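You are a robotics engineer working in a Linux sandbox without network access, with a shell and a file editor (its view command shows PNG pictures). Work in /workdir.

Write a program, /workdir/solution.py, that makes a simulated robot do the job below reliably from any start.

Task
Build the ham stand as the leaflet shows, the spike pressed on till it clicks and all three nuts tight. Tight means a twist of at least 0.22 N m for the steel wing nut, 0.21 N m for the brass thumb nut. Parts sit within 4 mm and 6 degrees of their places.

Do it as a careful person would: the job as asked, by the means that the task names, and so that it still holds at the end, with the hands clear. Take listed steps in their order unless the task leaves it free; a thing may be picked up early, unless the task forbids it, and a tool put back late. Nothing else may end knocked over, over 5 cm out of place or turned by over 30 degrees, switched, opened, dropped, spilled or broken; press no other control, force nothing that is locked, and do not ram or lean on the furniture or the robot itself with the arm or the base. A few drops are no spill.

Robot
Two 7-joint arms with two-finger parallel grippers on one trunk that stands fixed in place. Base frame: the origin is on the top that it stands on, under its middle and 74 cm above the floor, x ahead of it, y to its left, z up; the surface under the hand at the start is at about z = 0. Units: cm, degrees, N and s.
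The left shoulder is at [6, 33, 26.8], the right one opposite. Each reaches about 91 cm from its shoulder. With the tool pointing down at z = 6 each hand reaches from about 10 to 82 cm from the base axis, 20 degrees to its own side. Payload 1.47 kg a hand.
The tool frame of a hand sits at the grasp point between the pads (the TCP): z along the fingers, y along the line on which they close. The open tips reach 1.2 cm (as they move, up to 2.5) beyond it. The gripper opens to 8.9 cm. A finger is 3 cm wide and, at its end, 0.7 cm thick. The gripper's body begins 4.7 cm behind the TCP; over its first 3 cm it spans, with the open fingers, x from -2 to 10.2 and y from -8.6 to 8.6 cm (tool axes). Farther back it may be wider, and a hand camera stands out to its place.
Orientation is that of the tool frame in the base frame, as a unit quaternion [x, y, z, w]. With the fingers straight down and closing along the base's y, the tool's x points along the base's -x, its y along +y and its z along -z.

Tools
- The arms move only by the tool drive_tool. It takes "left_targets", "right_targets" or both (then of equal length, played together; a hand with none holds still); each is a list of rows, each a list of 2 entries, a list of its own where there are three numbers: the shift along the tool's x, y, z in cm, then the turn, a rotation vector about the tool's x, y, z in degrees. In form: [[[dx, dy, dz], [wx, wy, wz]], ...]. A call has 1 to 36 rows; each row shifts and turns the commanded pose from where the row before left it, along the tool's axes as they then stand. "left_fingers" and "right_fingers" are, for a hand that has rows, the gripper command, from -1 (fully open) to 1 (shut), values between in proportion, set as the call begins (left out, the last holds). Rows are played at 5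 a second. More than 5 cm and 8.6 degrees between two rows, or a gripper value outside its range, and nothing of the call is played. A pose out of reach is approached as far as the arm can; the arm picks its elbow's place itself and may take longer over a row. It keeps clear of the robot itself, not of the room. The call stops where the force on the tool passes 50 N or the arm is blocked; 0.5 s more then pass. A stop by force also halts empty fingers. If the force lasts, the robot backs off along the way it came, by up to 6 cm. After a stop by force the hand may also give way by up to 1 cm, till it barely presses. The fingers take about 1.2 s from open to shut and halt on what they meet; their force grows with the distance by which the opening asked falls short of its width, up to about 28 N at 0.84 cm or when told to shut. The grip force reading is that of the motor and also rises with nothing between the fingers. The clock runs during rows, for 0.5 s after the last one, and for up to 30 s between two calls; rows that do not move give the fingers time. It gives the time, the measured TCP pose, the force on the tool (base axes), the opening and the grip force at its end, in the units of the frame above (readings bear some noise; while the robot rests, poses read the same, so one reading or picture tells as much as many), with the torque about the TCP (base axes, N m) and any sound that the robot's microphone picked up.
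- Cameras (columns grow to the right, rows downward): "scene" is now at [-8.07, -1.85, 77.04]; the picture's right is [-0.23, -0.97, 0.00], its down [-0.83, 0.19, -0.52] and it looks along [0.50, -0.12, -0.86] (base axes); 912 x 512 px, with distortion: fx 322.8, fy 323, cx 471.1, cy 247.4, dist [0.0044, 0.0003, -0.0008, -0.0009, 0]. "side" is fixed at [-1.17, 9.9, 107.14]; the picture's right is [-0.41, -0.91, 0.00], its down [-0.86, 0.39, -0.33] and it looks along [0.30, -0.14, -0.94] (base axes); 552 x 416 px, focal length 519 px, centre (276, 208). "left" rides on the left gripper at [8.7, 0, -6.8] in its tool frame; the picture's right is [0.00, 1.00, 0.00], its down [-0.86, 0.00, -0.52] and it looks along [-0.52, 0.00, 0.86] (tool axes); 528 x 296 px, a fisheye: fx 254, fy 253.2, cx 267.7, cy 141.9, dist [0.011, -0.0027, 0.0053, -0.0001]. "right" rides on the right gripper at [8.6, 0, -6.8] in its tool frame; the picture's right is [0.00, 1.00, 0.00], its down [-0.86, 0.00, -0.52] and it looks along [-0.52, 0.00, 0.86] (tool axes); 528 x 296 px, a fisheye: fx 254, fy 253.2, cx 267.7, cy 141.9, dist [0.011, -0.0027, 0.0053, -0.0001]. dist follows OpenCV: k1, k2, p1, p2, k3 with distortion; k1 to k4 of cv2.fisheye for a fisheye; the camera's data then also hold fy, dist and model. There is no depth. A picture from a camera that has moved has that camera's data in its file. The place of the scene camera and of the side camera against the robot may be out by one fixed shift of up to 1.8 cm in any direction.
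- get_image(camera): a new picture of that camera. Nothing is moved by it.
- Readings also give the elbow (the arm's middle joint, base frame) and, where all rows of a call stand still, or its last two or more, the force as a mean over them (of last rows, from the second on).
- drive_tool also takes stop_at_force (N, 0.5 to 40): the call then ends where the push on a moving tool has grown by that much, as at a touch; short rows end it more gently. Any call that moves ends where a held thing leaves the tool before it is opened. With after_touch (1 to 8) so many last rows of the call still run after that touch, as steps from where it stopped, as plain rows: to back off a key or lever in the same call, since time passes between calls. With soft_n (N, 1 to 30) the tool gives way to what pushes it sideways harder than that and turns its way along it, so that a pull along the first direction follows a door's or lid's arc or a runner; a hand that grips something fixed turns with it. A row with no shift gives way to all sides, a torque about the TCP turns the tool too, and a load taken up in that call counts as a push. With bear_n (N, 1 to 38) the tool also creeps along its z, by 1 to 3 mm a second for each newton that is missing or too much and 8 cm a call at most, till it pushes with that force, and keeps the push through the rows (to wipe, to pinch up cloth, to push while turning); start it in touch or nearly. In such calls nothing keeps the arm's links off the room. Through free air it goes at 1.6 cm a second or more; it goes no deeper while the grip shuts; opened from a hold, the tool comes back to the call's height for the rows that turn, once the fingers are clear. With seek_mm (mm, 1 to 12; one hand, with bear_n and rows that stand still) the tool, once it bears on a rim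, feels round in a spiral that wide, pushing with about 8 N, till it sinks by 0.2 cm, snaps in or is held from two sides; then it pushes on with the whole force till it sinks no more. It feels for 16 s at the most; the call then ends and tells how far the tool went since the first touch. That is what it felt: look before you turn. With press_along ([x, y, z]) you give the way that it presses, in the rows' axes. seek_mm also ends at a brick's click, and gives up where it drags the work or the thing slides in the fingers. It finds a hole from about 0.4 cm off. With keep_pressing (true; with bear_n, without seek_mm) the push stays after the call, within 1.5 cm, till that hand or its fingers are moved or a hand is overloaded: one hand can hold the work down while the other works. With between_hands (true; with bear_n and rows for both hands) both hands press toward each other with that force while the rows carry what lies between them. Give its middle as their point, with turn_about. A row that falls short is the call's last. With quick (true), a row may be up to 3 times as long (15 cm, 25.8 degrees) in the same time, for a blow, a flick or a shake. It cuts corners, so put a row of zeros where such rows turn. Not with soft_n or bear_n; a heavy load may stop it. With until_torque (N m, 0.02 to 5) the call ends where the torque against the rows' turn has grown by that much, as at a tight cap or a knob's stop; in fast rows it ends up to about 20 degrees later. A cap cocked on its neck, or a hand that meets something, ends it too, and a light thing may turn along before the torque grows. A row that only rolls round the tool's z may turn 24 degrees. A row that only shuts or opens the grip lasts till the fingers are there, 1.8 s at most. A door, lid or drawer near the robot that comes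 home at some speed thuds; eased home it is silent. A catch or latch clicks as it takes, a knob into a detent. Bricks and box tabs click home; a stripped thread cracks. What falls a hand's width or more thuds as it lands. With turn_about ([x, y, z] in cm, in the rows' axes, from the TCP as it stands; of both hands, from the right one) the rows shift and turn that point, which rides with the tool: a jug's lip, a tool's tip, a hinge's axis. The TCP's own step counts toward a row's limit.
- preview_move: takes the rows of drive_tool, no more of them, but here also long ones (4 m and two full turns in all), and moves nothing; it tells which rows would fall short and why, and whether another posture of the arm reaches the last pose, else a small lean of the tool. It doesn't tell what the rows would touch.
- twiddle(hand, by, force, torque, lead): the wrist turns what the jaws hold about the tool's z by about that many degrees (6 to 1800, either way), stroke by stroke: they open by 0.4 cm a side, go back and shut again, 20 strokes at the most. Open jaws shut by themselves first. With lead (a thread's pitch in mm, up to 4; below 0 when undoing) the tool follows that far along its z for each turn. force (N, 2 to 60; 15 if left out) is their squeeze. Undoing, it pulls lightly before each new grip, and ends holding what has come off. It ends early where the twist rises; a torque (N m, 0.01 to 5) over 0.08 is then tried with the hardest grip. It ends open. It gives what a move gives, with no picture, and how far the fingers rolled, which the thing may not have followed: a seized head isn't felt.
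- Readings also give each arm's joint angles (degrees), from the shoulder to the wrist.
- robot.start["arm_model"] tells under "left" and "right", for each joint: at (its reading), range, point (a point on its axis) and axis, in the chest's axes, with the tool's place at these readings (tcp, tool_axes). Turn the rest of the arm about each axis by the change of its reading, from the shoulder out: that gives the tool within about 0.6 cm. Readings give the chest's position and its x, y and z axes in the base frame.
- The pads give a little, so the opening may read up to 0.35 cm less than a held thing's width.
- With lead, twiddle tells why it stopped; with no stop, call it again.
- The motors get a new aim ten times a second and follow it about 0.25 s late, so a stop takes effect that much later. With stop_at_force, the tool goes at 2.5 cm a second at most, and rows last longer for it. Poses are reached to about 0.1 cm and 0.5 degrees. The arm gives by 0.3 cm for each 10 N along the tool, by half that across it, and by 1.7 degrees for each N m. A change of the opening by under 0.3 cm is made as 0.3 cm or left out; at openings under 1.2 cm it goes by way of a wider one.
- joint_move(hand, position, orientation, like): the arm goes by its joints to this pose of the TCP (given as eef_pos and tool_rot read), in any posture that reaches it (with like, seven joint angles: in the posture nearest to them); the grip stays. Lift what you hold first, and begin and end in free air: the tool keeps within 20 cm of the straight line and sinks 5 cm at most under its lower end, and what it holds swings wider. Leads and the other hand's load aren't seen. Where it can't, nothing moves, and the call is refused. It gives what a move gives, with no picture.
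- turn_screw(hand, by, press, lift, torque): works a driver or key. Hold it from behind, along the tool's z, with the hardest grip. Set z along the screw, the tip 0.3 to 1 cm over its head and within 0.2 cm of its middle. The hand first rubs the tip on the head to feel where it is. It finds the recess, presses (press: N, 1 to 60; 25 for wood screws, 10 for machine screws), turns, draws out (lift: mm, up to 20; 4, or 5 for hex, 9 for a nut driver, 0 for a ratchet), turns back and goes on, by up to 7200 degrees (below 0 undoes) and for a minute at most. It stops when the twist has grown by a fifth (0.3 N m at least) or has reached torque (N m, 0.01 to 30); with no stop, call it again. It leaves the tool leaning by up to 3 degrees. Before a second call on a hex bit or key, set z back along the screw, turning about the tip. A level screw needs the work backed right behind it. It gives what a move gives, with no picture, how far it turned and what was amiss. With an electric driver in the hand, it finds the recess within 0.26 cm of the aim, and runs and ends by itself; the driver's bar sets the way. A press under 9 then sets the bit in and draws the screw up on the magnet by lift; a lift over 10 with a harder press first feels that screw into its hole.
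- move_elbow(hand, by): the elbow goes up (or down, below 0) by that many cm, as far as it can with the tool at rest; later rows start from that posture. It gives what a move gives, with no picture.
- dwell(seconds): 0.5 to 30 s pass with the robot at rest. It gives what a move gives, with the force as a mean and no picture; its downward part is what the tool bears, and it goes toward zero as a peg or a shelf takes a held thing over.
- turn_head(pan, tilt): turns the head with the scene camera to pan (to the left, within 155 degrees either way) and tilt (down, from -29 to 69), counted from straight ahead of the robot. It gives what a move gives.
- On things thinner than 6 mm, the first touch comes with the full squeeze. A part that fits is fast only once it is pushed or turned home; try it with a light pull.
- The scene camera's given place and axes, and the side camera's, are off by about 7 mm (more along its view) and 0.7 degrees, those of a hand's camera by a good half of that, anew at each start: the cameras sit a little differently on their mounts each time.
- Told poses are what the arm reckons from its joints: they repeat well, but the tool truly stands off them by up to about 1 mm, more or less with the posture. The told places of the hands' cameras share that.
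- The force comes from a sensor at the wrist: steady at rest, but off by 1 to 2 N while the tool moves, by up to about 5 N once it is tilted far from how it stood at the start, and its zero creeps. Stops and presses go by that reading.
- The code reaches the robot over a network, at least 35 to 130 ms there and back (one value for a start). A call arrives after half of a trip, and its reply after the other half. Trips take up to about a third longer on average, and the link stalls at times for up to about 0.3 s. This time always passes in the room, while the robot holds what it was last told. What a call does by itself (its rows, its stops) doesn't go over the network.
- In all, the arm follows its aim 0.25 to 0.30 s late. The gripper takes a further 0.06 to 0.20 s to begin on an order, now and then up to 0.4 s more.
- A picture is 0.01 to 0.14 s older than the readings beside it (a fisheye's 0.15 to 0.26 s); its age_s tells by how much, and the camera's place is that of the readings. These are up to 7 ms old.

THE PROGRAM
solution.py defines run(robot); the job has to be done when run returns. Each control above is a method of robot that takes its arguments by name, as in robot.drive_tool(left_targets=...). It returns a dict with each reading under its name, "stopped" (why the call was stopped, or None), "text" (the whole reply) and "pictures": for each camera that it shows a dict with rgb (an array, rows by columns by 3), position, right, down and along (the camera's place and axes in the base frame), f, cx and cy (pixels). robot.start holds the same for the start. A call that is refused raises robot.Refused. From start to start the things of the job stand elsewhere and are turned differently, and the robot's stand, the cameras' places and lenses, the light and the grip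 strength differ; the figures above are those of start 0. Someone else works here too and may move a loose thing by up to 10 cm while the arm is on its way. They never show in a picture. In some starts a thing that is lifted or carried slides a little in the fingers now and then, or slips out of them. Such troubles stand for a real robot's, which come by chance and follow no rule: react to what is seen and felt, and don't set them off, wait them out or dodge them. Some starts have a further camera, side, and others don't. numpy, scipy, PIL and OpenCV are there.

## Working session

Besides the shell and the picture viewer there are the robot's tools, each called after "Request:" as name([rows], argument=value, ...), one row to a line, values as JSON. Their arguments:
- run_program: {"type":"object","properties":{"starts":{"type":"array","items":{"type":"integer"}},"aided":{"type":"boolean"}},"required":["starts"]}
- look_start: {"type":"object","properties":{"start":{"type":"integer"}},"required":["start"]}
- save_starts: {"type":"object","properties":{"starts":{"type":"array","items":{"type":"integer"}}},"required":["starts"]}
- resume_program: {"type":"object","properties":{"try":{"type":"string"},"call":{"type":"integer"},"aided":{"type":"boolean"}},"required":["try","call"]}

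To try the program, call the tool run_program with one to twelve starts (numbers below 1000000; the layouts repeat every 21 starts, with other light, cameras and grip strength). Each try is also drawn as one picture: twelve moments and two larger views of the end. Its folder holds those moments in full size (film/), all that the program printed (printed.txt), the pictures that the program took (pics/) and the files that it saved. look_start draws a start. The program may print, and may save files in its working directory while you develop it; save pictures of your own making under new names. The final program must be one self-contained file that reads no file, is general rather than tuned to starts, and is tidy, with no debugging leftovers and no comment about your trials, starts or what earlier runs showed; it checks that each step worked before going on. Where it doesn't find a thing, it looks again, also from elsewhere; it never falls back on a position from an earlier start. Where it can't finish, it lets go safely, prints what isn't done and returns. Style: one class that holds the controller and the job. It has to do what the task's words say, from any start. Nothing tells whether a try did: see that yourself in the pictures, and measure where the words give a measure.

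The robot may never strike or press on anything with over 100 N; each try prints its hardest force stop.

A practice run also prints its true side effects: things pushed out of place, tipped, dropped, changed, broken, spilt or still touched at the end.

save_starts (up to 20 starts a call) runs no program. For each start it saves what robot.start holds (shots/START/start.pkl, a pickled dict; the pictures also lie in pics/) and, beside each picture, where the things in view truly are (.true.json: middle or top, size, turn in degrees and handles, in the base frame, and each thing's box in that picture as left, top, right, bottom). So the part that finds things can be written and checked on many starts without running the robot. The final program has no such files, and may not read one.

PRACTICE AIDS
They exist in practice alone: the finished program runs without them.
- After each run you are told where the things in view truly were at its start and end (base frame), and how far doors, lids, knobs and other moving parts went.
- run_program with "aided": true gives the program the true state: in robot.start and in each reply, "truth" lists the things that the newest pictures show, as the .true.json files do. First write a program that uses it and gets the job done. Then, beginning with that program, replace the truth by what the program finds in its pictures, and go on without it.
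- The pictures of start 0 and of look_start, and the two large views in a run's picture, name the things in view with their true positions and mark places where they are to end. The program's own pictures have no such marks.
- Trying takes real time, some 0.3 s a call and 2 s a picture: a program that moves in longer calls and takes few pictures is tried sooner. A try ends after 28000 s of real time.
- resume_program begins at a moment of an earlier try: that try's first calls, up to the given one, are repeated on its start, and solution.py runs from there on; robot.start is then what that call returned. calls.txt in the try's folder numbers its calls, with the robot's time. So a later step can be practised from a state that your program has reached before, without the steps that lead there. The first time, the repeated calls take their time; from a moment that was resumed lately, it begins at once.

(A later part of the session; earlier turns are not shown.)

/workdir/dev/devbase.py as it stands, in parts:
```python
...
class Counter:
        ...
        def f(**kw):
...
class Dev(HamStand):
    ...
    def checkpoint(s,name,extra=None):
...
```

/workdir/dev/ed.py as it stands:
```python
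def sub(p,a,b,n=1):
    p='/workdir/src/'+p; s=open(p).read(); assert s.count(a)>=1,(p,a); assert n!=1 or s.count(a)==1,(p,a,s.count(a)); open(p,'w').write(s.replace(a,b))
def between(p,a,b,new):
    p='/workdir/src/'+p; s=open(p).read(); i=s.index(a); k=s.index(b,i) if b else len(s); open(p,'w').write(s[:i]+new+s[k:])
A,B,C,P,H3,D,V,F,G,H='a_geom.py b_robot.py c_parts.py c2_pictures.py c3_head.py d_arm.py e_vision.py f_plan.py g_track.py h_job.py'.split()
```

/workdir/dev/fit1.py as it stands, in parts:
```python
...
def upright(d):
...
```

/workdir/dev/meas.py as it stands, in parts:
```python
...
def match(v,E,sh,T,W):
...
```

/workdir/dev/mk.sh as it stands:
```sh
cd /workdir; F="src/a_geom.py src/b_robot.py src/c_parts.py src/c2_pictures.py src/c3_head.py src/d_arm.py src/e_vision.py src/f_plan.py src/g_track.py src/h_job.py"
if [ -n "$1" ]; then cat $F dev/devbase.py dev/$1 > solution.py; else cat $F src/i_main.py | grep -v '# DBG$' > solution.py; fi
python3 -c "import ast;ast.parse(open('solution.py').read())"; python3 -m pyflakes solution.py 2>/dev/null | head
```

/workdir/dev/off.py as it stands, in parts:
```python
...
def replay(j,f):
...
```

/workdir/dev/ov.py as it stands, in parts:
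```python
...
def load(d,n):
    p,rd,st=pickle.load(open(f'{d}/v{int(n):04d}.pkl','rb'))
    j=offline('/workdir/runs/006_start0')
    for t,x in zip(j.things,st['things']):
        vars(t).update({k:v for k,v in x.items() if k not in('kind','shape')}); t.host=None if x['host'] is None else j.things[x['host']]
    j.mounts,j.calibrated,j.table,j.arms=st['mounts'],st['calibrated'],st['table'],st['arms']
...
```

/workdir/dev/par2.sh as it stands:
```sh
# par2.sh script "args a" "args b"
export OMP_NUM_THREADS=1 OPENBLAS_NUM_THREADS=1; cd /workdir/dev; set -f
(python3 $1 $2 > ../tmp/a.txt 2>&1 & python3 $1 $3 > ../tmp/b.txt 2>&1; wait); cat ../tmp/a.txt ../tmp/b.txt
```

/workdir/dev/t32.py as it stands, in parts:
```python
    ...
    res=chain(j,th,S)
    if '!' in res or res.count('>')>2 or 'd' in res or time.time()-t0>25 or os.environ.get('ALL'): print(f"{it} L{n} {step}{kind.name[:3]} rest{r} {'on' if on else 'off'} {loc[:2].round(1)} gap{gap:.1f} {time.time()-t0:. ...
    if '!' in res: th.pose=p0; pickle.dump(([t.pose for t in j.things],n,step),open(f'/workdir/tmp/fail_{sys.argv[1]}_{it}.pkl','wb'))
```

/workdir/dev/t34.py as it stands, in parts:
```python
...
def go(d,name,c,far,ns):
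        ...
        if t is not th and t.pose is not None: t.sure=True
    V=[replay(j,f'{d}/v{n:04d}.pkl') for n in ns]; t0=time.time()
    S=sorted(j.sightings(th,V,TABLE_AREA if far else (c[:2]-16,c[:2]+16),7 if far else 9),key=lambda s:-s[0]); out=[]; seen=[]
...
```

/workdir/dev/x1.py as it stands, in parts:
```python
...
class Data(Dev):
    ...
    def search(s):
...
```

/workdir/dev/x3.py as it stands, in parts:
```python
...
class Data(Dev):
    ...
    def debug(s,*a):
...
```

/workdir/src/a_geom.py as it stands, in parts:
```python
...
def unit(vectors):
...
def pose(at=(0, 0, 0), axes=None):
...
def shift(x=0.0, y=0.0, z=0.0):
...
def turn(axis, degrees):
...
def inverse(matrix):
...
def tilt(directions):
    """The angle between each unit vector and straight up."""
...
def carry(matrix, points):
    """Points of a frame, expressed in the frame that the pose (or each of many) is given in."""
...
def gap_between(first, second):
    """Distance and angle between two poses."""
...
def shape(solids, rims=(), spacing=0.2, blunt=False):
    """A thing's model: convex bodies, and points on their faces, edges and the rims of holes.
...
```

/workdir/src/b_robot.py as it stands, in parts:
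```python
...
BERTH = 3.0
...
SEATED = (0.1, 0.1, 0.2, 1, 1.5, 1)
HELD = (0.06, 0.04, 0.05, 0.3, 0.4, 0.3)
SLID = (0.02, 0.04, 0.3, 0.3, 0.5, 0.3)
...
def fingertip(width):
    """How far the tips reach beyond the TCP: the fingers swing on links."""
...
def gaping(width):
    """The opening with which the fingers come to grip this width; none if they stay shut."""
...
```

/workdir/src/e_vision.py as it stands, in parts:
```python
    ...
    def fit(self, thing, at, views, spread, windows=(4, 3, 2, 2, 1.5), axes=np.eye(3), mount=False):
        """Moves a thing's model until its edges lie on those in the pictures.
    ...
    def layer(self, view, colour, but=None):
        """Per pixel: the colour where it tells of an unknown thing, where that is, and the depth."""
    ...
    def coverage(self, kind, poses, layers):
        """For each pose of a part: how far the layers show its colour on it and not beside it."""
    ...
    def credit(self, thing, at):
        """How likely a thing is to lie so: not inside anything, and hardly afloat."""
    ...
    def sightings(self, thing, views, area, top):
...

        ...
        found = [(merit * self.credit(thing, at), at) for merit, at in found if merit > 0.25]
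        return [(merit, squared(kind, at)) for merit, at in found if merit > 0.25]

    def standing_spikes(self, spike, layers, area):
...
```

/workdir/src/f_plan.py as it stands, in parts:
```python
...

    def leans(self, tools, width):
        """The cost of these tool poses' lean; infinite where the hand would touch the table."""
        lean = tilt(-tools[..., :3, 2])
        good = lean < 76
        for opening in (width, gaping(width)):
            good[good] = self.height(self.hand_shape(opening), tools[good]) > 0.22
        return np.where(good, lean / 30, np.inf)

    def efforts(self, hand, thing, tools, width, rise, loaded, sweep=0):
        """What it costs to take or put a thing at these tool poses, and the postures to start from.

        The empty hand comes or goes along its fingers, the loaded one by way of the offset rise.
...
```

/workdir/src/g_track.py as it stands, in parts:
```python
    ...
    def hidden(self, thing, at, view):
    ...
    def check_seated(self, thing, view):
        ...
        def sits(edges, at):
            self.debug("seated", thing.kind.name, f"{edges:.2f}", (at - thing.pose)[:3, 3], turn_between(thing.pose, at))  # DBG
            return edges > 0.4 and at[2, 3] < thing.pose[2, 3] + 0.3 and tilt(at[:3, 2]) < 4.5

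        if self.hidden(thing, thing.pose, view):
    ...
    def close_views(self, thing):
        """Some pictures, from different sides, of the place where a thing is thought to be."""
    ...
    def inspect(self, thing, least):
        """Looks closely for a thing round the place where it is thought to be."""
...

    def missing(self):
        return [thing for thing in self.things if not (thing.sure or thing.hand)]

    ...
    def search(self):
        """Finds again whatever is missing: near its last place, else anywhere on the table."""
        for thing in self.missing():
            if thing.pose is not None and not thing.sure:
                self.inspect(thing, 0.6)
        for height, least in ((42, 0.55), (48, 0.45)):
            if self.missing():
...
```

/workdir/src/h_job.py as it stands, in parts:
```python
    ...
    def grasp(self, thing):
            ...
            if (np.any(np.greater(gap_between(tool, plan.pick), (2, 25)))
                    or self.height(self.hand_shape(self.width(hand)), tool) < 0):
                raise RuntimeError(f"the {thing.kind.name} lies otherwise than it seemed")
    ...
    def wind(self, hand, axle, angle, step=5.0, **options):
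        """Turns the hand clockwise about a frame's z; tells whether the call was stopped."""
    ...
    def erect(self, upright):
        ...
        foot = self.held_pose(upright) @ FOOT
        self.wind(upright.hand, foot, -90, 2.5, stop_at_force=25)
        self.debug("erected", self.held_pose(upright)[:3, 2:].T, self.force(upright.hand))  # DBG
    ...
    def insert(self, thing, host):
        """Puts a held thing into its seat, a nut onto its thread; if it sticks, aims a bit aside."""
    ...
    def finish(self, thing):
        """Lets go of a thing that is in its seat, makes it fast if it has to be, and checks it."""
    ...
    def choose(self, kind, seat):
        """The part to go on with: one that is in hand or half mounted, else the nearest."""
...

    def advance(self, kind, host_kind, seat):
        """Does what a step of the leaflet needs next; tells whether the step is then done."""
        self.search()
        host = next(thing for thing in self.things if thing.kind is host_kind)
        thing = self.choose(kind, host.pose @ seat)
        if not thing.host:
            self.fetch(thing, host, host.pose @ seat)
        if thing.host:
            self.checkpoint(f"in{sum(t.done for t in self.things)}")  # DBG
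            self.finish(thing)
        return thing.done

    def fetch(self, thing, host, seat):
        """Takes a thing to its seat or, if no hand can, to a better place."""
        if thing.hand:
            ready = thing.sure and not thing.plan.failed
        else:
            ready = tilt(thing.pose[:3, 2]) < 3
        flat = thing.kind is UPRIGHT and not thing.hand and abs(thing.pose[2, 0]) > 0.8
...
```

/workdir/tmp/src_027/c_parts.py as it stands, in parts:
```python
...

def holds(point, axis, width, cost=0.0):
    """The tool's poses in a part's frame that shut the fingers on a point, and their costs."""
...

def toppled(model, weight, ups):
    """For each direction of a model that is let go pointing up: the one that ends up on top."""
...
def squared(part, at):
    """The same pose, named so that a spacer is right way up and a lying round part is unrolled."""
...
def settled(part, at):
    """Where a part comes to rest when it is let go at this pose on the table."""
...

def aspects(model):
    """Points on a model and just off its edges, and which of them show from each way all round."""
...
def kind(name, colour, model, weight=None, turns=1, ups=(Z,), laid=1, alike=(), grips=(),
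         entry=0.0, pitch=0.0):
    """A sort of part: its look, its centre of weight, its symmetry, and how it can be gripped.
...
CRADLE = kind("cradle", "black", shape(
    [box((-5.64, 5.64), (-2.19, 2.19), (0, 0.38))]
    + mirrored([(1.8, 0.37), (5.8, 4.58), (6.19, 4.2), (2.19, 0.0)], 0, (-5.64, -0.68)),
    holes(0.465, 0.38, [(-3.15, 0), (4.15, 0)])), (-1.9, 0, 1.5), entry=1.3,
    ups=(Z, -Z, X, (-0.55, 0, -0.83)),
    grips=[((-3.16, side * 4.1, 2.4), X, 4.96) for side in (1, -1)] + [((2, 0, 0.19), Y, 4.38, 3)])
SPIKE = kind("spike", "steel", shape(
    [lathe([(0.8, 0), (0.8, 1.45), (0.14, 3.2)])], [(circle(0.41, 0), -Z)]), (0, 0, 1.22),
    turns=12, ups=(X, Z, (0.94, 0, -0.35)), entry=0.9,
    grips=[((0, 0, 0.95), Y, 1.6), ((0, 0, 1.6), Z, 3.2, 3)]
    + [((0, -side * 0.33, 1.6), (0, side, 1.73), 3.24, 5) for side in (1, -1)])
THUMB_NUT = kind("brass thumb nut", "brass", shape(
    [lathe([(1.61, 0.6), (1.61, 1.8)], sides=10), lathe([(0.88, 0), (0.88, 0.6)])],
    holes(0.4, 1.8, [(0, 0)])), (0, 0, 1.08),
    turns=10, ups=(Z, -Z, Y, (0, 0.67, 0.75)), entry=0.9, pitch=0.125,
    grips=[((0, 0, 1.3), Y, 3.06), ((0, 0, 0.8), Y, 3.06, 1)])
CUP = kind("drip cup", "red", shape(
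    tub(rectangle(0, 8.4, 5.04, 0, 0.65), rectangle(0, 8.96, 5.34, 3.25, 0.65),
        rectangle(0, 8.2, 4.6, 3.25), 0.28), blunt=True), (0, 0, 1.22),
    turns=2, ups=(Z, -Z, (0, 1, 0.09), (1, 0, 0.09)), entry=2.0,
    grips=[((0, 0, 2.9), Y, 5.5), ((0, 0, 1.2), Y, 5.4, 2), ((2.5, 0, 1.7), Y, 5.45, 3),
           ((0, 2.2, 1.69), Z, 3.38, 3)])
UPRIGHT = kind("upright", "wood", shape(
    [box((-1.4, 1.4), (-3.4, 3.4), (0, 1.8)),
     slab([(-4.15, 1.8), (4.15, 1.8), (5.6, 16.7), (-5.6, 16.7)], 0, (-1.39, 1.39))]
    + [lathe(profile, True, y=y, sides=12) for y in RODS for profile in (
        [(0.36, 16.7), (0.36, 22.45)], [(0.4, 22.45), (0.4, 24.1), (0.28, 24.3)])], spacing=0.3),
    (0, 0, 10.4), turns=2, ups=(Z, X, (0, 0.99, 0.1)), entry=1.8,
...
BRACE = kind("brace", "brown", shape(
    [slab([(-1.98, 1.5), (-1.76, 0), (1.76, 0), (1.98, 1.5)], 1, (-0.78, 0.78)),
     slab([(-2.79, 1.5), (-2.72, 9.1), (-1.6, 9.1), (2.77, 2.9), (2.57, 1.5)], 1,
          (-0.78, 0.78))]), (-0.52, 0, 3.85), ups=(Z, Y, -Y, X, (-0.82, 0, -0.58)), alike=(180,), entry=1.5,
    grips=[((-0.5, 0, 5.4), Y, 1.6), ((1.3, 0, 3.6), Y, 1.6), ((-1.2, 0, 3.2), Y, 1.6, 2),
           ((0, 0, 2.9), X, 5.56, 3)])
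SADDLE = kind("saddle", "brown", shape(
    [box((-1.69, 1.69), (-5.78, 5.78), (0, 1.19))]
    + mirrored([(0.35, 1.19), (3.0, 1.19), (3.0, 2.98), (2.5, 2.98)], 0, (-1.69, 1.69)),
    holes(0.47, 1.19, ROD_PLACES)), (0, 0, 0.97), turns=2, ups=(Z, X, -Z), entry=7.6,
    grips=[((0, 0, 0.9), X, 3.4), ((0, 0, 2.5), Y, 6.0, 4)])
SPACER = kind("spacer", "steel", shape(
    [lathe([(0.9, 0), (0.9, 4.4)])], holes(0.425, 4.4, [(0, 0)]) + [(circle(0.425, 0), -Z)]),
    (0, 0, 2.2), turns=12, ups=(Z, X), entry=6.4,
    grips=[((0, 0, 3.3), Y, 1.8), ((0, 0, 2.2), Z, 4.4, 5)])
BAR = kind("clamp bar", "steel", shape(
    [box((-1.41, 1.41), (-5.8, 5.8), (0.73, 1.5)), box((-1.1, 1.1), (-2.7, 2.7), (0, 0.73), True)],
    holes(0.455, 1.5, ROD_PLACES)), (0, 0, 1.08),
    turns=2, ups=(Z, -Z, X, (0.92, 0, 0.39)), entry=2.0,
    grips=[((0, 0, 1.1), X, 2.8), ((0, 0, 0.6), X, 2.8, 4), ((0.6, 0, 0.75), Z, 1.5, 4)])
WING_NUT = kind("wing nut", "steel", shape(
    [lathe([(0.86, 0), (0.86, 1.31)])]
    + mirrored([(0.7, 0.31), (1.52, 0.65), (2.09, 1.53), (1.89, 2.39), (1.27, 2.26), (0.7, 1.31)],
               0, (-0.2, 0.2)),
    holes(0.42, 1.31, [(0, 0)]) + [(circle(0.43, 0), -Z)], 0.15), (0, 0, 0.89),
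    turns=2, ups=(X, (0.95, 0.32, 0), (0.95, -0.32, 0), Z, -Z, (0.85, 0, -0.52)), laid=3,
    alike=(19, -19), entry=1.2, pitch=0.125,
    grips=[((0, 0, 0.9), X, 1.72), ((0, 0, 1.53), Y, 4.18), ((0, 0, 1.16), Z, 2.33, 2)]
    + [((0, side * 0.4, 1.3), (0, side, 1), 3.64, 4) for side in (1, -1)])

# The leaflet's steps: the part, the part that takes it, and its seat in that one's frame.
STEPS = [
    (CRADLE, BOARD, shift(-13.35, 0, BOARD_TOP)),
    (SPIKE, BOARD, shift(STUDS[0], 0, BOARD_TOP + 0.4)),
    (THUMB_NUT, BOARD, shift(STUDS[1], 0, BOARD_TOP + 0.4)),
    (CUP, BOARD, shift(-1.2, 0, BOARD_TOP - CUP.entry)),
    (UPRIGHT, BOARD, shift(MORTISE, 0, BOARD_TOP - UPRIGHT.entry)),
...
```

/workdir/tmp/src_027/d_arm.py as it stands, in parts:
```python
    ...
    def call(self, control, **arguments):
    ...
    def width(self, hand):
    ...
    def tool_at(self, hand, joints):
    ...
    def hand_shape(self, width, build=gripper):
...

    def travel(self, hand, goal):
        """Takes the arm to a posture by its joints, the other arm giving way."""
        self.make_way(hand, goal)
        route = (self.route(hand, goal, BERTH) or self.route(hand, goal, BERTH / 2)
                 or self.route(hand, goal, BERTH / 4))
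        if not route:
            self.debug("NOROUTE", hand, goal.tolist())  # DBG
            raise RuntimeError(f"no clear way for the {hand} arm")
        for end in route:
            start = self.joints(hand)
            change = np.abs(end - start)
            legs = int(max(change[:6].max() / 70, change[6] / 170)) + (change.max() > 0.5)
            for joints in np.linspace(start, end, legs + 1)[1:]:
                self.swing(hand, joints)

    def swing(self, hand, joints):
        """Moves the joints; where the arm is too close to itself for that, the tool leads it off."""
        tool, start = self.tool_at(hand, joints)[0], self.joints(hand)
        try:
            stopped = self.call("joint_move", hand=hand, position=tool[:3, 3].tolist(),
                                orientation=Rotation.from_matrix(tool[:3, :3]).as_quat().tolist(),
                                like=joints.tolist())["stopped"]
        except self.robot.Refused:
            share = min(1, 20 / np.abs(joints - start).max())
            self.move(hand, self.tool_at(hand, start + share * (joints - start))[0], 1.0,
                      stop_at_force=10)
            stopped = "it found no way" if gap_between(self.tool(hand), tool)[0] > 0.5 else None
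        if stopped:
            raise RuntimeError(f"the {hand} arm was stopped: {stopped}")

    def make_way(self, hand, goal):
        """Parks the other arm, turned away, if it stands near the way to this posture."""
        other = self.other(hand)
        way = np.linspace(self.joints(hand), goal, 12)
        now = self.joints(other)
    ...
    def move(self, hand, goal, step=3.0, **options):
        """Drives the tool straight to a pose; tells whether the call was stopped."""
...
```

```bash
cd /workdir/dev; cat > t37.py <<'E'
from ov import *
cv2.setNumThreads(1)
def seatfit(d,name,drop,count=4):
    d='/workdir/runs/'+d; ns=[n for n in [int(f[-8:-4]) for f in sorted(glob.glob(d+'/v*.pkl'))] if n>drop][:count]
    j,_=load(d,ns[-1]); th=next(t for t in j.things if t.kind.name==name and not t.done and not t.sure); kind=th.kind
    V=[replay(j,f'{d}/v{n:04d}.pkl') for n in ns]; t0=time.time(); L=[(v,j.layer(v,kind.colour,th)) for v in V]
    for k,hk,seat in STEPS:
        if k is not kind: continue
        S=next(t for t in j.things if t.kind is hk).pose@seat; R=[]
        for gap in np.arange(0,kind.entry+.8,.35):
            for yaw in (range(0,180,30) if kind is WING_NUT else (0,18) if kind is THUMB_NUT else (0,)):
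                at,e=j.fit(th,shift(z=gap)@S@turn(Z,yaw),V,(0.1,0.1,0.2,2,2,10 if kind.pitch else 1)); R.append((e,(at-S)[:3,3],tilt(at[:3,2]),j.coverage(kind,at[None],L)[0],j.credit(th,at)))
        R.sort(key=lambda r:-r[0]); print(d[-7:],name,ns,f'{time.time()-t0:.0f}s',' | '.join(f'{e:.2f} {o} t{t:.0f} c{c:.2f} cr{cr}' for e,o,t,c,cr in R[:1]+R[-1:]),flush=True)
import re
for r in sys.argv[1].split(','):
    n=0
    for l in open(f'/workdir/runs/028_start{r}/log.txt'):
        if l[:1].isdigit(): n=int(l.split()[0])
        m=re.match(r'   # DROP ([a-z ]+) \[(.*)\]',l)
        if m:
            j,_=load(f'/workdir/runs/028_start{r}',max(k for k in [int(f[-8:-4]) for f in glob.glob(f'/workdir/runs/028_start{r}/v*.pkl')] if k<=n)); p=np.array(m[2].split(),float)
            if any(k.name==m[1] and np.linalg.norm(((next(t for t in j.things if t.kind is hk).pose@s)[:3,3]-p)[:2])<9 for k,hk,s in STEPS):
                try: seatfit(f'028_start{r}',m[1],n)
                except StopIteration: print('skip',r,n)
E
bash par2.sh t37.py 25,26,27,28,29 30,32,33,34 2>&1 | cut -c1-200
```

```text
start25 cradle [103, 106, 109, 113] 1s 0.88 [0.44 0.05 0.72] t8 c0.63 cr1 | 0.25 [ 0.33 -0.21  1.58] t6 c0.45 cr1
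start25 brace [523, 526, 530, 533] 1s 0.19 [ 0.18 -0.72  0.39] t6 c0.00 cr1 | 0.12 [ 0.2  -0.28 -0.18] t3 c0.00 cr0
start25 brace [523, 526, 530, 533] 1s 0.41 [-0.03 -0.11 -0.19] t2 c0.00 cr0 | 0.12 [0.27 0.32 1.  ] t3 c0.00 cr1
start25 spacer [761, 765, 769, 772] 1s 0.00 [0. 0. 0.] t0 c0.00 cr1 | 0.00 [0. 0. 7.] t0 c0.00 cr0.75
start25 spacer [761, 765, 769, 772] 1s 0.00 [0. 0. 0.] t0 c0.00 cr1 | 0.00 [0. 0. 7.] t0 c0.00 cr0.75
start25 clamp bar [957, 961, 966, 969] 0s 0.00 [0. 0. 0.] t0 c0.00 cr1 | 0.00 [0.   0.   2.45] t0 c0.00 cr0.75
start26 cradle [99, 102, 105, 112] 1s 0.75 [-0.1  -0.   -0.14] t0 c0.60 cr1 | 0.25 [0.02 0.44 2.07] t1 c0.27 cr0.75
start26 drip cup [452, 455, 458, 461] 1s 0.83 [0.04 0.11 0.02] t1 c0.88 cr1 | 0.42 [-0.05  0.15  1.43] t2 c0.65 cr1
start26 drip cup [481, 484, 487, 490] 1s 0.83 [ 0.15  0.12 -0.04] t1 c0.87 cr1 | 0.41 [-0.11  0.22  1.33] t3 c0.66 cr1
start27 spike [163, 166, 169, 173] 0s 0.81 [ 0.04 -0.01  0.09] t1 c-0.01 cr1 | 0.22 [-0.1   0.02  1.48] t2 c0.05 cr0.75
start28 spike [198, 201, 204, 208] 0s 0.71 [0.02 0.01 0.14] t1 c-0.00 cr1 | 0.21 [-0.11  0.02  1.  ] t2 c0.07 cr1
start28 saddle [874, 877, 880, 884] 1s 0.83 [-0.12 -0.12  0.12] t2 c0.00 cr1 | 0.00 [0.  0.  8.4] t0 c0.00 cr0.75
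start28 clamp bar [1108, 1111, 1115, 1118] 1s 0.28 [-0.01 -0.11  1.43] t0 c0.00 cr1 | 0.21 [-0.    0.07  2.6 ] t1 c-0.00 cr0.75
start29 brace [548, 551, 554, 557] 1s 0.17 [ 0.08 -0.12  1.4 ] t2 c0.03 cr1 | 0.12 [ 0.32 -0.39  0.13] t0 c0.15 cr0
start29 brace [548, 551, 554, 557] 1s 1.00 [ 0.15 -0.11  1.06] t1 c0.00 cr1 | 0.00 [0.  0.  2.1] t0 c0.00 cr1
start29 saddle [736, 739, 742, 748] 1s 0.39 [-0.04  0.03  0.29] t1 c-0.01 cr1 | 0.00 [0.  0.  8.4] t0 c0.00 cr0.75
start30 cradle [97, 100, 103, 106] 1s 0.83 [-0.03 -0.05  0.01] t0 c0.66 cr1 | 0.28 [-0.41  0.25  1.93] t1 c0.32 cr0.75
start30 spike [217, 220, 223, 226] 0s 0.78 [-0.04 -0.01  0.16] t0 c0.01 cr1 | 0.20 [-0.04 -0.03  1.15] t2 c0.18 cr1
start30 drip cup [462, 465, 468, 471] 1s 0.82 [ 0.04 -0.53  1.01] t13 c0.82 cr1 | 0.49 [-0.28  0.09  2.09] t1 c0.63 cr1
start30 spacer [812, 816, 819, 823] 1s 0.87 [0.04 0.07 0.11] t0 c0.47 cr1 | 0.46 [-0.05  0.1   3.13] t2 c-0.00 cr1
start30 spacer [812, 816, 819, 823] 2s 0.53 [-0.02  0.05  7.05] t1 c-0.00 cr0.75 | 0.30 [ 0.03 -0.17  0.08] t1 c0.00 cr1
start32 cradle [102, 105, 108, 112] 1s 0.89 [-0.42  0.07  0.69] t8 c0.66 cr1 | 0.22 [ 0.   -0.03  1.69] t5 c0.47 cr1
start32 brass thumb nut [340, 343, 346, 350] 1s 0.94 [-0.07 -0.13  0.75] t0 c0.83 cr1 | 0.29 [-0.09 -0.11  0.02] t1 c0.46 cr1
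start32 drip cup [408, 411, 414, 418] 1s 0.84 [ 0.42 -0.49  2.05] t1 c0.75 cr1 | 0.33 [ 0.21 -0.28  0.1 ] t8 c0.26 cr1
start32 spacer [735, 738, 744, 747] 0s 0.00 [0. 0. 0.] t0 c-0.00 cr1 | 0.00 [0. 0. 7.] t0 c0.00 cr0.75
start32 spacer [735, 738, 744, 747] 1s 0.00 [0. 0. 0.] t0 c0.00 cr1 | 0.00 [0. 0. 7.] t0 c0.00 cr0.75
start33 spike [188, 191, 194, 198] 0s 0.25 [ 0.14 -0.01  1.43] t3 c-0.00 cr0.75 | 0.19 [-0.17 -0.17  0.49] t3 c-0.00 cr1
start33 clamp bar [1156, 1160, 1163, 1167] 0s 0.00 [0. 0. 0.] t0 c0.00 cr1 | 0.00 [0.   0.   2.45] t0 c0.00 cr0.75
start33 wing nut [1282, 1286, 1292, 1295] 1s 0.00 [0. 0. 0.] t0 c0.00 cr1 | 0.00 [0.   0.   1.75] t0 c0.00 cr0.75
start33 wing nut [1282, 1286, 1292, 1295] 2s 0.53 [-0.09 -0.01  1.02] t0 c0.00 cr1 | 0.29 [ 0.2  -0.    0.37] t1 c0.00 cr1
start34 cradle [104, 107, 110, 114] 1s 0.27 [0.02 0.08 2.08] t2 c0.02 cr0.75 | 0.24 [ 0.07 -0.19  0.97] t1 c0.04 cr1
```

```bash
cd /workdir/dev; cp -r ../src ../tmp/src_028; cat > /tmp/e1.py <<'E'
from ed import *
# D: refusals
between(D,'    def travel(self, hand, goal):','    def make_way(','''    def travel(self, hand, goal):
        """Takes the arm to a posture by its joints, the other arm giving way."""
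        self.make_way(hand, goal)
        for _ in range(8):
            route = (self.route(hand, goal, BERTH) or self.route(hand, goal, BERTH / 2)
                     or self.route(hand, goal, BERTH / 4))
            if not route: self.debug("NOROUTE", hand, goal.tolist())  # DBG
            if not route:
                break
            if all(self.swing(hand, end) for end in route):
                return
        raise RuntimeError(f"the {hand} arm finds no clear way")

    def swing(self, hand, end):
        """Moves the joints; where that is refused, the tool leads a little way. Tells if it arrived."""
        change = np.abs(end - self.joints(hand))
        legs = int(max(change[:6].max() / 70, change[6] / 170)) + (change.max() > 0.5)
        for joints in np.linspace(self.joints(hand), end, legs + 1)[1:]:
            tool, start = self.tool_at(hand, joints)[0], self.joints(hand)
            try:
                stopped = self.call("joint_move", hand=hand, position=tool[:3, 3].tolist(),
                                    orientation=Rotation.from_matrix(tool[:3, :3]).as_quat().tolist(),
                                    like=joints.tolist())["stopped"]
            except self.robot.Refused:
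                share = min(1, 20 / np.abs(joints - start).max())
                stopped = self.move(hand, self.tool_at(hand, start + share * (joints - start))[0], 1.0,
                                    stop_at_force=10)
                if not stopped and gap_between(self.tool(hand), tool)[0] > 0.5:
                    return False
            if stopped:
                raise RuntimeError(f"the {hand} arm was stopped on its way")
        return True

''')
# A/B: clearance and grips
between(F,'    def leans(','    def efforts(','''    def leans(self, tools, width):
        """What these tool poses' lean and nearness to the table cost; infinite if they touch it."""
        lean = tilt(-tools[..., :3, 2])
        costs = np.where(lean < 76, lean / 30, np.inf)
        for opening, least in ((width, -0.03), (gaping(width), 0.1)):
            able = np.isfinite(costs)
            height = self.height(self.hand_shape(opening), tools[able])
            costs[able] += np.where(height > least, 8 * np.clip(0.25 - height, 0, None), np.inf)
        return costs

''')
between(C,'def holds(','def toppled(','''def holds(point, axis, width, cost=0.0, also=()):
    """The tool's poses in a part's frame that shut the fingers on a point, and their costs.

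    The pads have to cover the further points too.
    """
    axis = unit(axis)
    forward = unit(np.cross(axis, Z + 1e-6 * Y))
    tools, costs = [], []
    for side in (1, -1):
        square = pose(point, np.c_[side * forward, side * axis, np.cross(forward, axis)])
        for angle in range(0, 360, 5):
            for depth, shallow in ((1.5, 0), (1.0, 0.3), (0.6, 0.7), (0.35, 1.5)):
                for aside in (0, 0.5, -0.5, 1, -1):
                    tools.append(square @ turn(Y, angle) @ shift(aside, 0, depth - fingertip(width)))
                    costs.append(cost + shallow + 1.2 * abs(aside))
    xs, _, zs = carry(inverse(np.array(tools)), np.array([point, *also])).T
    covered = ((np.abs(xs) < 1.35) & (zs < fingertip(width) - 0.3)).all(axis=0)
    return Record(tools=np.array(tools)[covered], costs=np.array(costs)[covered], width=width)


''')
sub(C,'''    grips=[((0, 0, 0.9), X, 1.72), ((0, 0, 1.53), Y, 4.18), ((0, 0, 1.16), Z, 2.33, 2)]
    + [((0, side * 0.4, 1.3), (0, side, 1), 3.64, 4) for side in (1, -1)])''','''    grips=[((0, 0, 0.9), X, 1.72), ((0, 0, 1.53), Y, 4.18),
           ((0, 0, 1.16), Z, 2.33, 8, [(0, -1.3, 2.3), (0, 1.3, 2.3)])]
    + [((0.2, side * 2.09, 1.53), (0.34, side, 0), 4.09, 1, [(-0.2, -side * 2.09, 1.53)])
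       for side in (1, -1)]
    + [((0, side * 0.4, 1.3), (0, side, 1), 3.64, 8) for side in (1, -1)])''')
E
PYTHONPATH=. python3 /tmp/e1.py
```

```text
(no output)
```

```bash
cd /workdir/dev; cat > /tmp/e2.py <<'E'
from ed import *
sub(C,'''((0.2, side * 2.09, 1.53), (0.34, side, 0), 4.09, 1, [(-0.2, -side * 2.09, 1.53)])''','''((-0.46, side * 0.15, 1.53), (0.34, side, 0), 4.09, 1, [(-0.2, -side * 2.09, 1.53)])''')
sub(H,'self.width(hand)), tool) < 0):','self.width(hand)), tool) < -0.12):')
# C: seat hypothesis
sub(G,'''    def missing(self):''','''    def inspect_seat(self, thing, host, seat):
        """Looks whether a thing that was lost over this seat has dropped onto it, or right in."""
        kind, lost, goal = thing.kind, thing.pose, host.pose @ seat
        thing.pose = shift(z=kind.entry / 2) @ goal
        views = [view for view in self.close_views(thing) if not self.hidden(thing, thing.pose, view)]
        trials = [self.fit(thing, shift(z=gap) @ goal @ turn(Z, angle), views, PERCHED)
                  for gap in np.arange(0, kind.entry + 0.8, 0.35) if len(views) > 1
                  for angle in range(0, 360 // len(kind.symmetries) if kind.pitch else 1, 18)]
        at, edges = max(trials, key=lambda found: found[1], default=(lost, 0))
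        self.debug("on seat", kind.name, len(views), f"{edges:.2f}", (at - goal)[:3, 3], tilt(at[:3, 2]))  # DBG
        thing.sure = edges > 0.62
        thing.pose = at if thing.sure else lost
        if thing.sure and sits_in(at, goal) and not (kind.pitch or kind is SPIKE):
            thing.host, thing.seat, thing.done = host, seat, True

    def first(self, kind):
        return next(thing for thing in self.things if thing.kind is kind)

    def missing(self):''')
sub(G,'''        for thing in self.missing():
            if thing.pose is not None and not thing.sure:
                self.inspect(thing, 0.6)
''','''        for thing in self.missing():
            if thing.pose is not None and not thing.sure:
                self.inspect(thing, 0.6)
''')
sub(G,'''            return edges > 0.4 and at[2, 3] < thing.pose[2, 3] + 0.3 and tilt(at[:3, 2]) < 4.5
''','''            return edges > 0.4 and sits_in(at, thing.pose)
''')
sub(C,'''def aspects(model):''','''def sits_in(at, seat):
    return at[2, 3] < seat[2, 3] + 0.3 and tilt(at[:3, 2]) < 4.5


def aspects(model):''')
sub(B,'HELD = (','PERCHED = (0.1, 0.1, 0.2, 2, 2, 5)\nHELD = (')
between(H,'    def advance(self','    def fetch(','''    def advance(self, kind, host_kind, seat):
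        """Does what a step of the leaflet needs next; tells whether the step is then done."""
        host = self.first(host_kind)
        for thing in self.missing():
            if thing.kind is kind and thing.pose is not None and host.sure:
                off = (thing.pose - host.pose @ seat) @ np.r_[kind.shape.middle, 1]
                if np.linalg.norm(off[:2]) < 3 and self.inspect_seat(thing, host, seat):
                    return True
        self.search()
        thing = self.choose(kind, host.pose @ seat)
        if not thing.host:
            self.fetch(thing, host, host.pose @ seat)
        if thing.host:
            self.checkpoint(f"in{sum(t.done for t in self.things)}")  # DBG
            self.finish(thing)
        return thing.done

''')
sub(G,'''        """Looks whether a thing that was lost over this seat has dropped onto it, or right in."""''','''        """Looks whether a thing has dropped onto its seat; tells whether that has mounted it."""''')
sub(G,'''            thing.host, thing.seat, thing.done = host, seat, True
''','''            thing.host, thing.seat, thing.done = host, seat, True
        return thing.done
''')
sub(G,'''    def first(self, kind):
        return next(thing for thing in self.things if thing.kind is kind)

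''','')
sub(H,'host = self.first(host_kind)','host = next(thing for thing in self.things if thing.kind is host_kind)')
# snap to the table
sub(V,'''        return [(merit, squared(kind, at)) for merit, at in found if merit > 0.25]
''','''        return [(merit, self.grounded(kind, at)) for merit, at in found if merit > 0.25]

    def grounded(self, kind, at):
        """A sighted pose, put right where the part all but rests on the table."""
        at = squared(kind, at)
        if kind.grips and abs(self.height(kind.shape, at)) < 0.3:
            rest = settled(kind, at)
            if rest[2, :3] @ at[2, :3] > 0.995:
                return rest
        return at
''')
E
PYTHONPATH=. python3 /tmp/e2.py; bash mk.sh x1.py; python3 - <<'E'
import sys; sys.path.insert(0,'.')
from off import *
for k in (WING_NUT,SPIKE,THUMB_NUT,CUP,BAR,SADDLE,BRACE,CRADLE,UPRIGHT,SPACER):
    print(k.name,[len(g.tools) for g in k.grips],[round(float(np.degrees(np.arccos(min(1,settled(k,r)[2,:3]@r[2,:3])))),1) for r in k.rests])
E
python3 stg.py 028_start29 712 1100 | cut -c1-150 | head -12; python3 stg.py 028_start34 420 1100 | cut -c1-170 | head -24
```

```text
wing nut [2880, 2880, 248, 1598, 1598, 2880, 2880] [0.0, 0.0, 0.0, 0.0, 0.0, 32.3]
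spike [2880, 2880, 2880, 2880] [0.0, 0.0, 0.2]
brass thumb nut [2880, 2880] [0.0, 0.0, 0.0, 41.8]
drip cup [2880, 2880, 2880, 2880] [0.0, 0.0, 2.5, 0.2]
clamp bar [2880, 2880, 2880] [0.0, 0.0, 0.0, 0.0]
saddle [2880, 2880] [0.0, 0.0, 0.0]
brace [2880, 2880, 2880, 2880] [0.0, 0.0, 0.0, 0.5, 0.1]
cradle [2880, 2880, 2880] [0.0, 0.0, 0.0, 0.1]
upright [2880, 2880] [0.0, 0.0, 0.2]
spacer [2880, 2880] [0.0, 0.0]
 712# saddle left True 1.6 3.4 [24.94 40.47 18. ] 0.0 g 3.41  730# DROP saddle [27.6 39. 28.12]
 730# SETBACK the saddle has left the fingers
 748# found saddle 0.51 [29.07 35. 4.45] [ 0.17 -0. -0.99] 2.7
 794# found saddle 0.42 [29.21 35.41 5.84] [-0.57 -0. 0.82] 3.6
 837# found saddle 0.71 [29.04 35.28 5.17] [ 0.5 -0. -0.87] 3.0
 837# drag right [-0. -2.5 0. ] [[-0.18 0.18 -0.97]
 846# dragged [ 0.13 -2.61 -0.88] [-0.5 0.2 0.6]
 863# found saddle 0.71 [29.04 35.3 5.18] [-0.51 0. -0.86] 3.0
 863# drag right [-0. -2.5 0. ] [[-0.18 0.18 -0.97]
 872# dragged [ 0.14 -2.57 -0.87] [-0.4 0.4 0.7]
 888# found saddle 0.56 [29.22 34.4 6.72] [-0.52 -0. 0.85] 4.6
 936# found saddle 0.71 [29.03 35.32 5.18] [-0.51 0. -0.86] 3.0
g 5.47  443# upright right True 1.0 2.8 [ 27.93 -38.58 1.31] 0.0 g 2.8  461# DROP upright [ 40.1 -54.41 2.84]
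 461# SETBACK the upright has left the fingers
 480# found upright 0.87 [ 26.42 -60.1 1.48] [ 1. -0. 0.] 0.0
 480# found spacer 0.81 [ 30.29 -66.22 2.23] [-0. -0. 1.] 0.0
 529# found brace 0.60 [ 8.39 -45.73 1.68] [ 0.32 -0.95 0. ] 0.0
 529# found  0.58 [ 11.67 -47.83 0.81] [ 0.95 -0.31 -0. ] -0.0
 529# upright right 2.9 0.72 [ 38.3 -53.58 0.05] 0.0 g 0.77  540# erected [[ -0.87 -0.49 -0.04]
 544# upright right 3.5 0.72 [ 38.19 -53.74 -0.07] 0.0 g 0.77  555# erected [[ -0.87 -0.49 -0.05]
 559# upright right 3.3 0.72 [ 38.12 -53.99 -0.02] 0.0 g 0.77  571# erected [[ -0.87 -0.49 -0.06]
 575# upright right 3.3 0.72 [ 38.27 -54.03 -0.01] 0.0 g 0.77  586# erected [[ -0.87 -0.49 -0.06]
 590# upright right 3.0 0.72 [ 38.37 -54.32 -0.02] 0.0 g 0.77  601# erected [[ -0.87 -0.49 -0.04]
 605# upright right 3.2 0.72 [ 38.27 -54.33 -0.05] 0.0 g 0.77  616# erected [[ -0.87 -0.49 -0.06]
 620# upright right 3.2 0.72 [ 38.36 -54.61 0. ] 0.0 g 0.77  631# erected [[ -0.87 -0.48 -0.04]
 635# upright right 3.2 0.72 [ 38.57 -55.06 -0.04] 0.0 g 0.77  646# erected [[ -0.87 -0.48 -0.05]
 650# upright right 3.2 0.72 [ 38.44 -55.17 -0.01] 0.0 g 0.77  661# erected [[ -0.87 -0.48 -0.06]
 665# upright right 3.2 0.72 [ 38.37 -55.29 -0.02] 0.0 g 0.77  676# erected [[ -0.88 -0.48 -0.05]
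 680# upright right 3.2 0.72 [ 38.34 -55.5 -0.01] 0.0 g 0.77  691# erected [[ -0.87 -0.48 -0.05]
 695# upright right 2.9 0.72 [ 38.46 -55.89 -0.02] 0.0 g 0.77  706# erected [[ -0.87 -0.48 -0.05]
 710# upright right 3.2 0.72 [ 38.4 -55.88 -0.03] 0.0 g 0.77  721# erected [[ -0.87 -0.48 -0.05]
 725# upright right 2.9 0.72 [ 38.27 -56.01 0.01] 0.0 g 0.77  736# erected [[ -0.88 -0.48 -0.04]
 740# upright right 2.9 0.72 [ 38.24 -56.21 -0.04] 0.0 g 0.77  751# erected [[ -0.88 -0.48 -0.04]
 755# upright right 3.1 0.72 [ 38.22 -56.42 -0.04] 0.0 g 0.77  766# erected [[ -0.87 -0.49 -0.06]
 770# upright right 2.9 0.72 [ 37.97 -56.43 -0.02] 0.0 g 0.77  781# erected [[ -0.87 -0.49 -0.04]
 785# upright right 3.1 0.72 [ 38.01 -56.56 -0.01] 0.0 
```

```bash
cd /workdir/dev; python3 lg.py 028_start34 529 545 | cut -c1-330; python3 ov.py a.png 2 1.5 - 1 028_start34 $(ls ../runs/028_start34/v05[3-4]* | sed 's/.*v0*//; s/.pkl//' | head -3) 480
```

```text
529 pic r
 529#  found brace 0.60 [ 8.39 -45.73 1.68] [ 0.32 -0.95 0. ] 0.0
 529#  found wing nut 0.58 [ 11.67 -47.83 0.81] [ 0.95 -0.31 -0. ] -0.0
 529#  plan upright right False 2.9 0.72 [ 38.3 -53.58 0.05] 0.0
530 t=783.9 D {right: 1x[0 0] right_fingers: 0.4780652418447694} -> [3.77 -58.05 16.51] [-0.1 -1.6 0.2] [0.25 0.01 0.02] 2.32 []
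531 t=787.4 J r [17.11 -70.1 9.56] [-1.4 -1.0 0.8] [0.12 -0.1 0.01] 2.32 []
532 t=None preview_move {right: 4x[[-0.02 -0.01 1.73] [0 0 0]]} -> None None None None [every row is in reach]
534 pic r
 534#  confirm upright 0.74 [0.83 0.39] [-0.07 -0.01 -0.08] [-0.22 -0.24 0.09]
535 t=791.1 D {right: 3x[[-0.08 -0.03 1.36] [0 0 0]] saf: 6} -> [18.27 -69.23 5.76] [-1.1 -1.1 0.9] [0.14 -0.06 0.03] 2.32 []
537 pic r
 537#  confirm upright 0.76 [0.97 0.28] [ 0. 0. -0.03] [ 0.2 0.22 -0.04]
538 t=794.6 D {right: 7x[[0.02 0.03 0.43] [0 0 0]] saf: 6} -> [19.66 -68.81 3.08] [-1.4 -0.9 0.7] [0.1 -0.11 0] 2.32 []
539 t=796.0 D {right: 1x[0 0] right_fingers: 1.0} -> [19.66 -68.8 3.07] [-1.6 -0.4 0.9] [0.09 -0.11 0.03] 0.77 []
 539#  gripped 0.77 0.72 28.0 [-1.6 -0.4 0.9]
540 t=797.3 D {right: 36x[0 [0 2.5 -0]] turn_about: [18.8 -4.3 12.21] saf: 25} -> [19.54 -69.0 2.98] [-2.3 1.2 6.3] [0.18 -0.16 0.06] 0.77 [stopped in row 2 (right hand): the force on the tool changed by as much as was asked]
 540#  erected [[ -0.87 -0.49 -0.04]
541 t=798.9 D {right: 1x[0 0] right_fingers: 0.4668166479190101} -> [19.54 -69.0 2.97] [-1.4 -0.9 0.8] [0.1 -0.09 0] 2.37 []
542 t=800.4 D {right: 5x[[0 -0.01 -1.4] 0]} -> [16.59 -70.36 9.07] [-1.6 -1.5 0.2] [0.21 -0.11 0.04] 2.37 []
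544 pic r
 544#  confirm upright 0.69 [0.9 0.39] [ 0. -0.03 -0.07] [-0.16 -0.03 0.05]
 544#  plan upright right False 3.5 0.72 [ 38.19 -53.74 -0.07] 0.0
545 t=803.4 D {right: 1x[0 0] right_fingers: 0.4780652418447694} -> [16.65 -70.35 9.09] [-1.1 -1.1 0.8] [0.13 -0.04 0.03] 2.37 []
```

View /workdir/tmp/a.png

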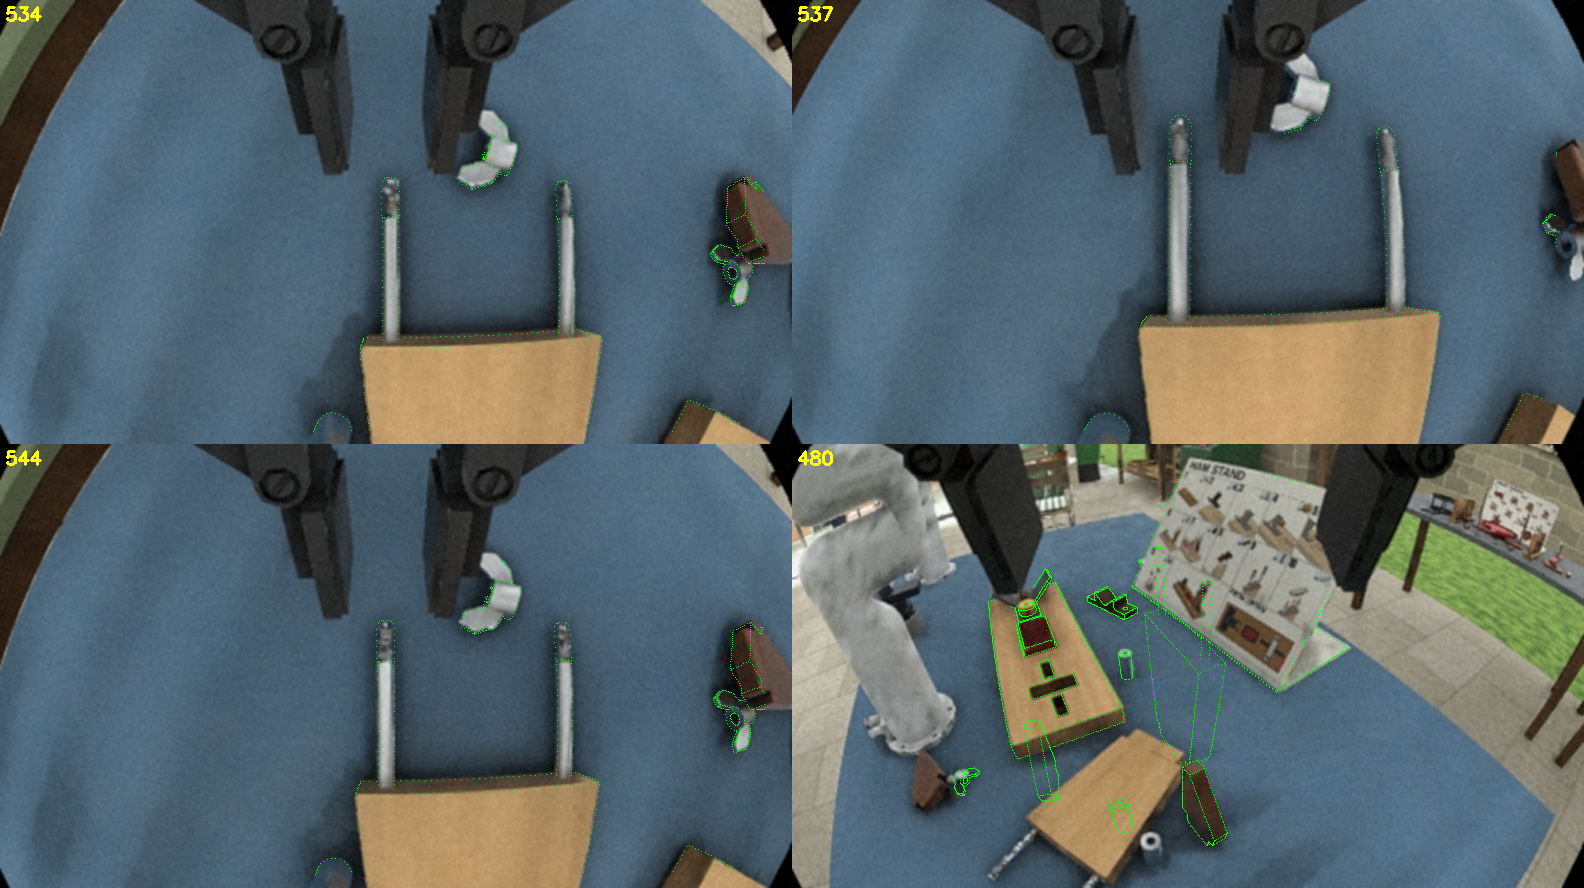

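```bash
cd /workdir/dev; python3 - <<'E'
from ed import *
sub(H,'self.wind(upright.hand, foot, -90, 2.5, stop_at_force=25)','self.wind(upright.hand, foot, 90, 2.5, stop_at_force=25)')
E
python3 lg.py 028_start29 837 847 | cut -c1-250; python3 ov.py a.png 2 1.4 - 1 028_start29 $(ls ../runs/028_start29/v08[5-6]* | sed 's/.*v0*//; s/.pkl//' | head -4)
```

```text
837 pic l
 837#  found saddle 0.71 [29.04 35.28 5.17] [ 0.5 -0. -0.87] 3.0
 837#  drag right [-0. -2.5 0. ] [[-0.18 0.18 -0.97]
838 t=1287.7 D {right: 1x[0 0] right_fingers: 1.0} -> [56.13 -53.29 37.75] [0.5 1.1 -0.7] [-0.15 0.04 -0.1] 0.0 []
839 t=1289.6 J l [34.75 32.42 24.7] [-0.3 0.2 0.4] [-0.04 -0.07 0.04] 8.89 []
840 t=1291.5 J l [37.57 62.43 35.86] [-0.3 0.3 0.3] [-0.06 -0.06 0.03] 8.89 []
841 t=1292.8 J r [51.4 -51.29 46.4] [0.4 1.1 -1.0] [-0.15 -0.01 -0.1] 0.0 []
842 t=1294.5 J r [63.27 -7.34 35.16] [0.2 0.5 0.7] [-0.07 0.07 -0.02] 0.0 []
843 t=1296.1 J r [30.68 33.36 15.85] [-0.5 0.5 0.6] [-0.05 -0.04 -0.02] 0.0 []
844 t=None preview_move {right: 4x[[0 0.04 1.72] 0]} -> None None None None [every row is in reach]
845 t=1303.5 D {right: 36x[[0 0 0.2] 0] saf: 2} -> [29.66 34.49 9.7] [-0.3 0.2 1.1] [-0.04 -0.05 -0.02] 0.0 [stopped in row 34 (right hand): the force on the tool changed by as much as was asked]
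846 t=1306.7 D {right: 13x[[-0.18 0.05 -0.04] 0] bear_n: 4 press_along: [-0.13 0.22 0.97]} -> [29.67 31.97 8.24] [-0.5 0.2 0.6] [-0.02 -0.06 -0.02] 0.0 []
 846#  dragged [ 0.13 -2.61 -0.88] [-0.5 0.2 0.6]
847 t=1308.3 D {right: 5x[[0 0.01 -1.41] 0]} -> [31.05 30.63 15.01] [-0.4 0.2 0.3] [-0.01 -0.04 -0.02] 0.0 []
```

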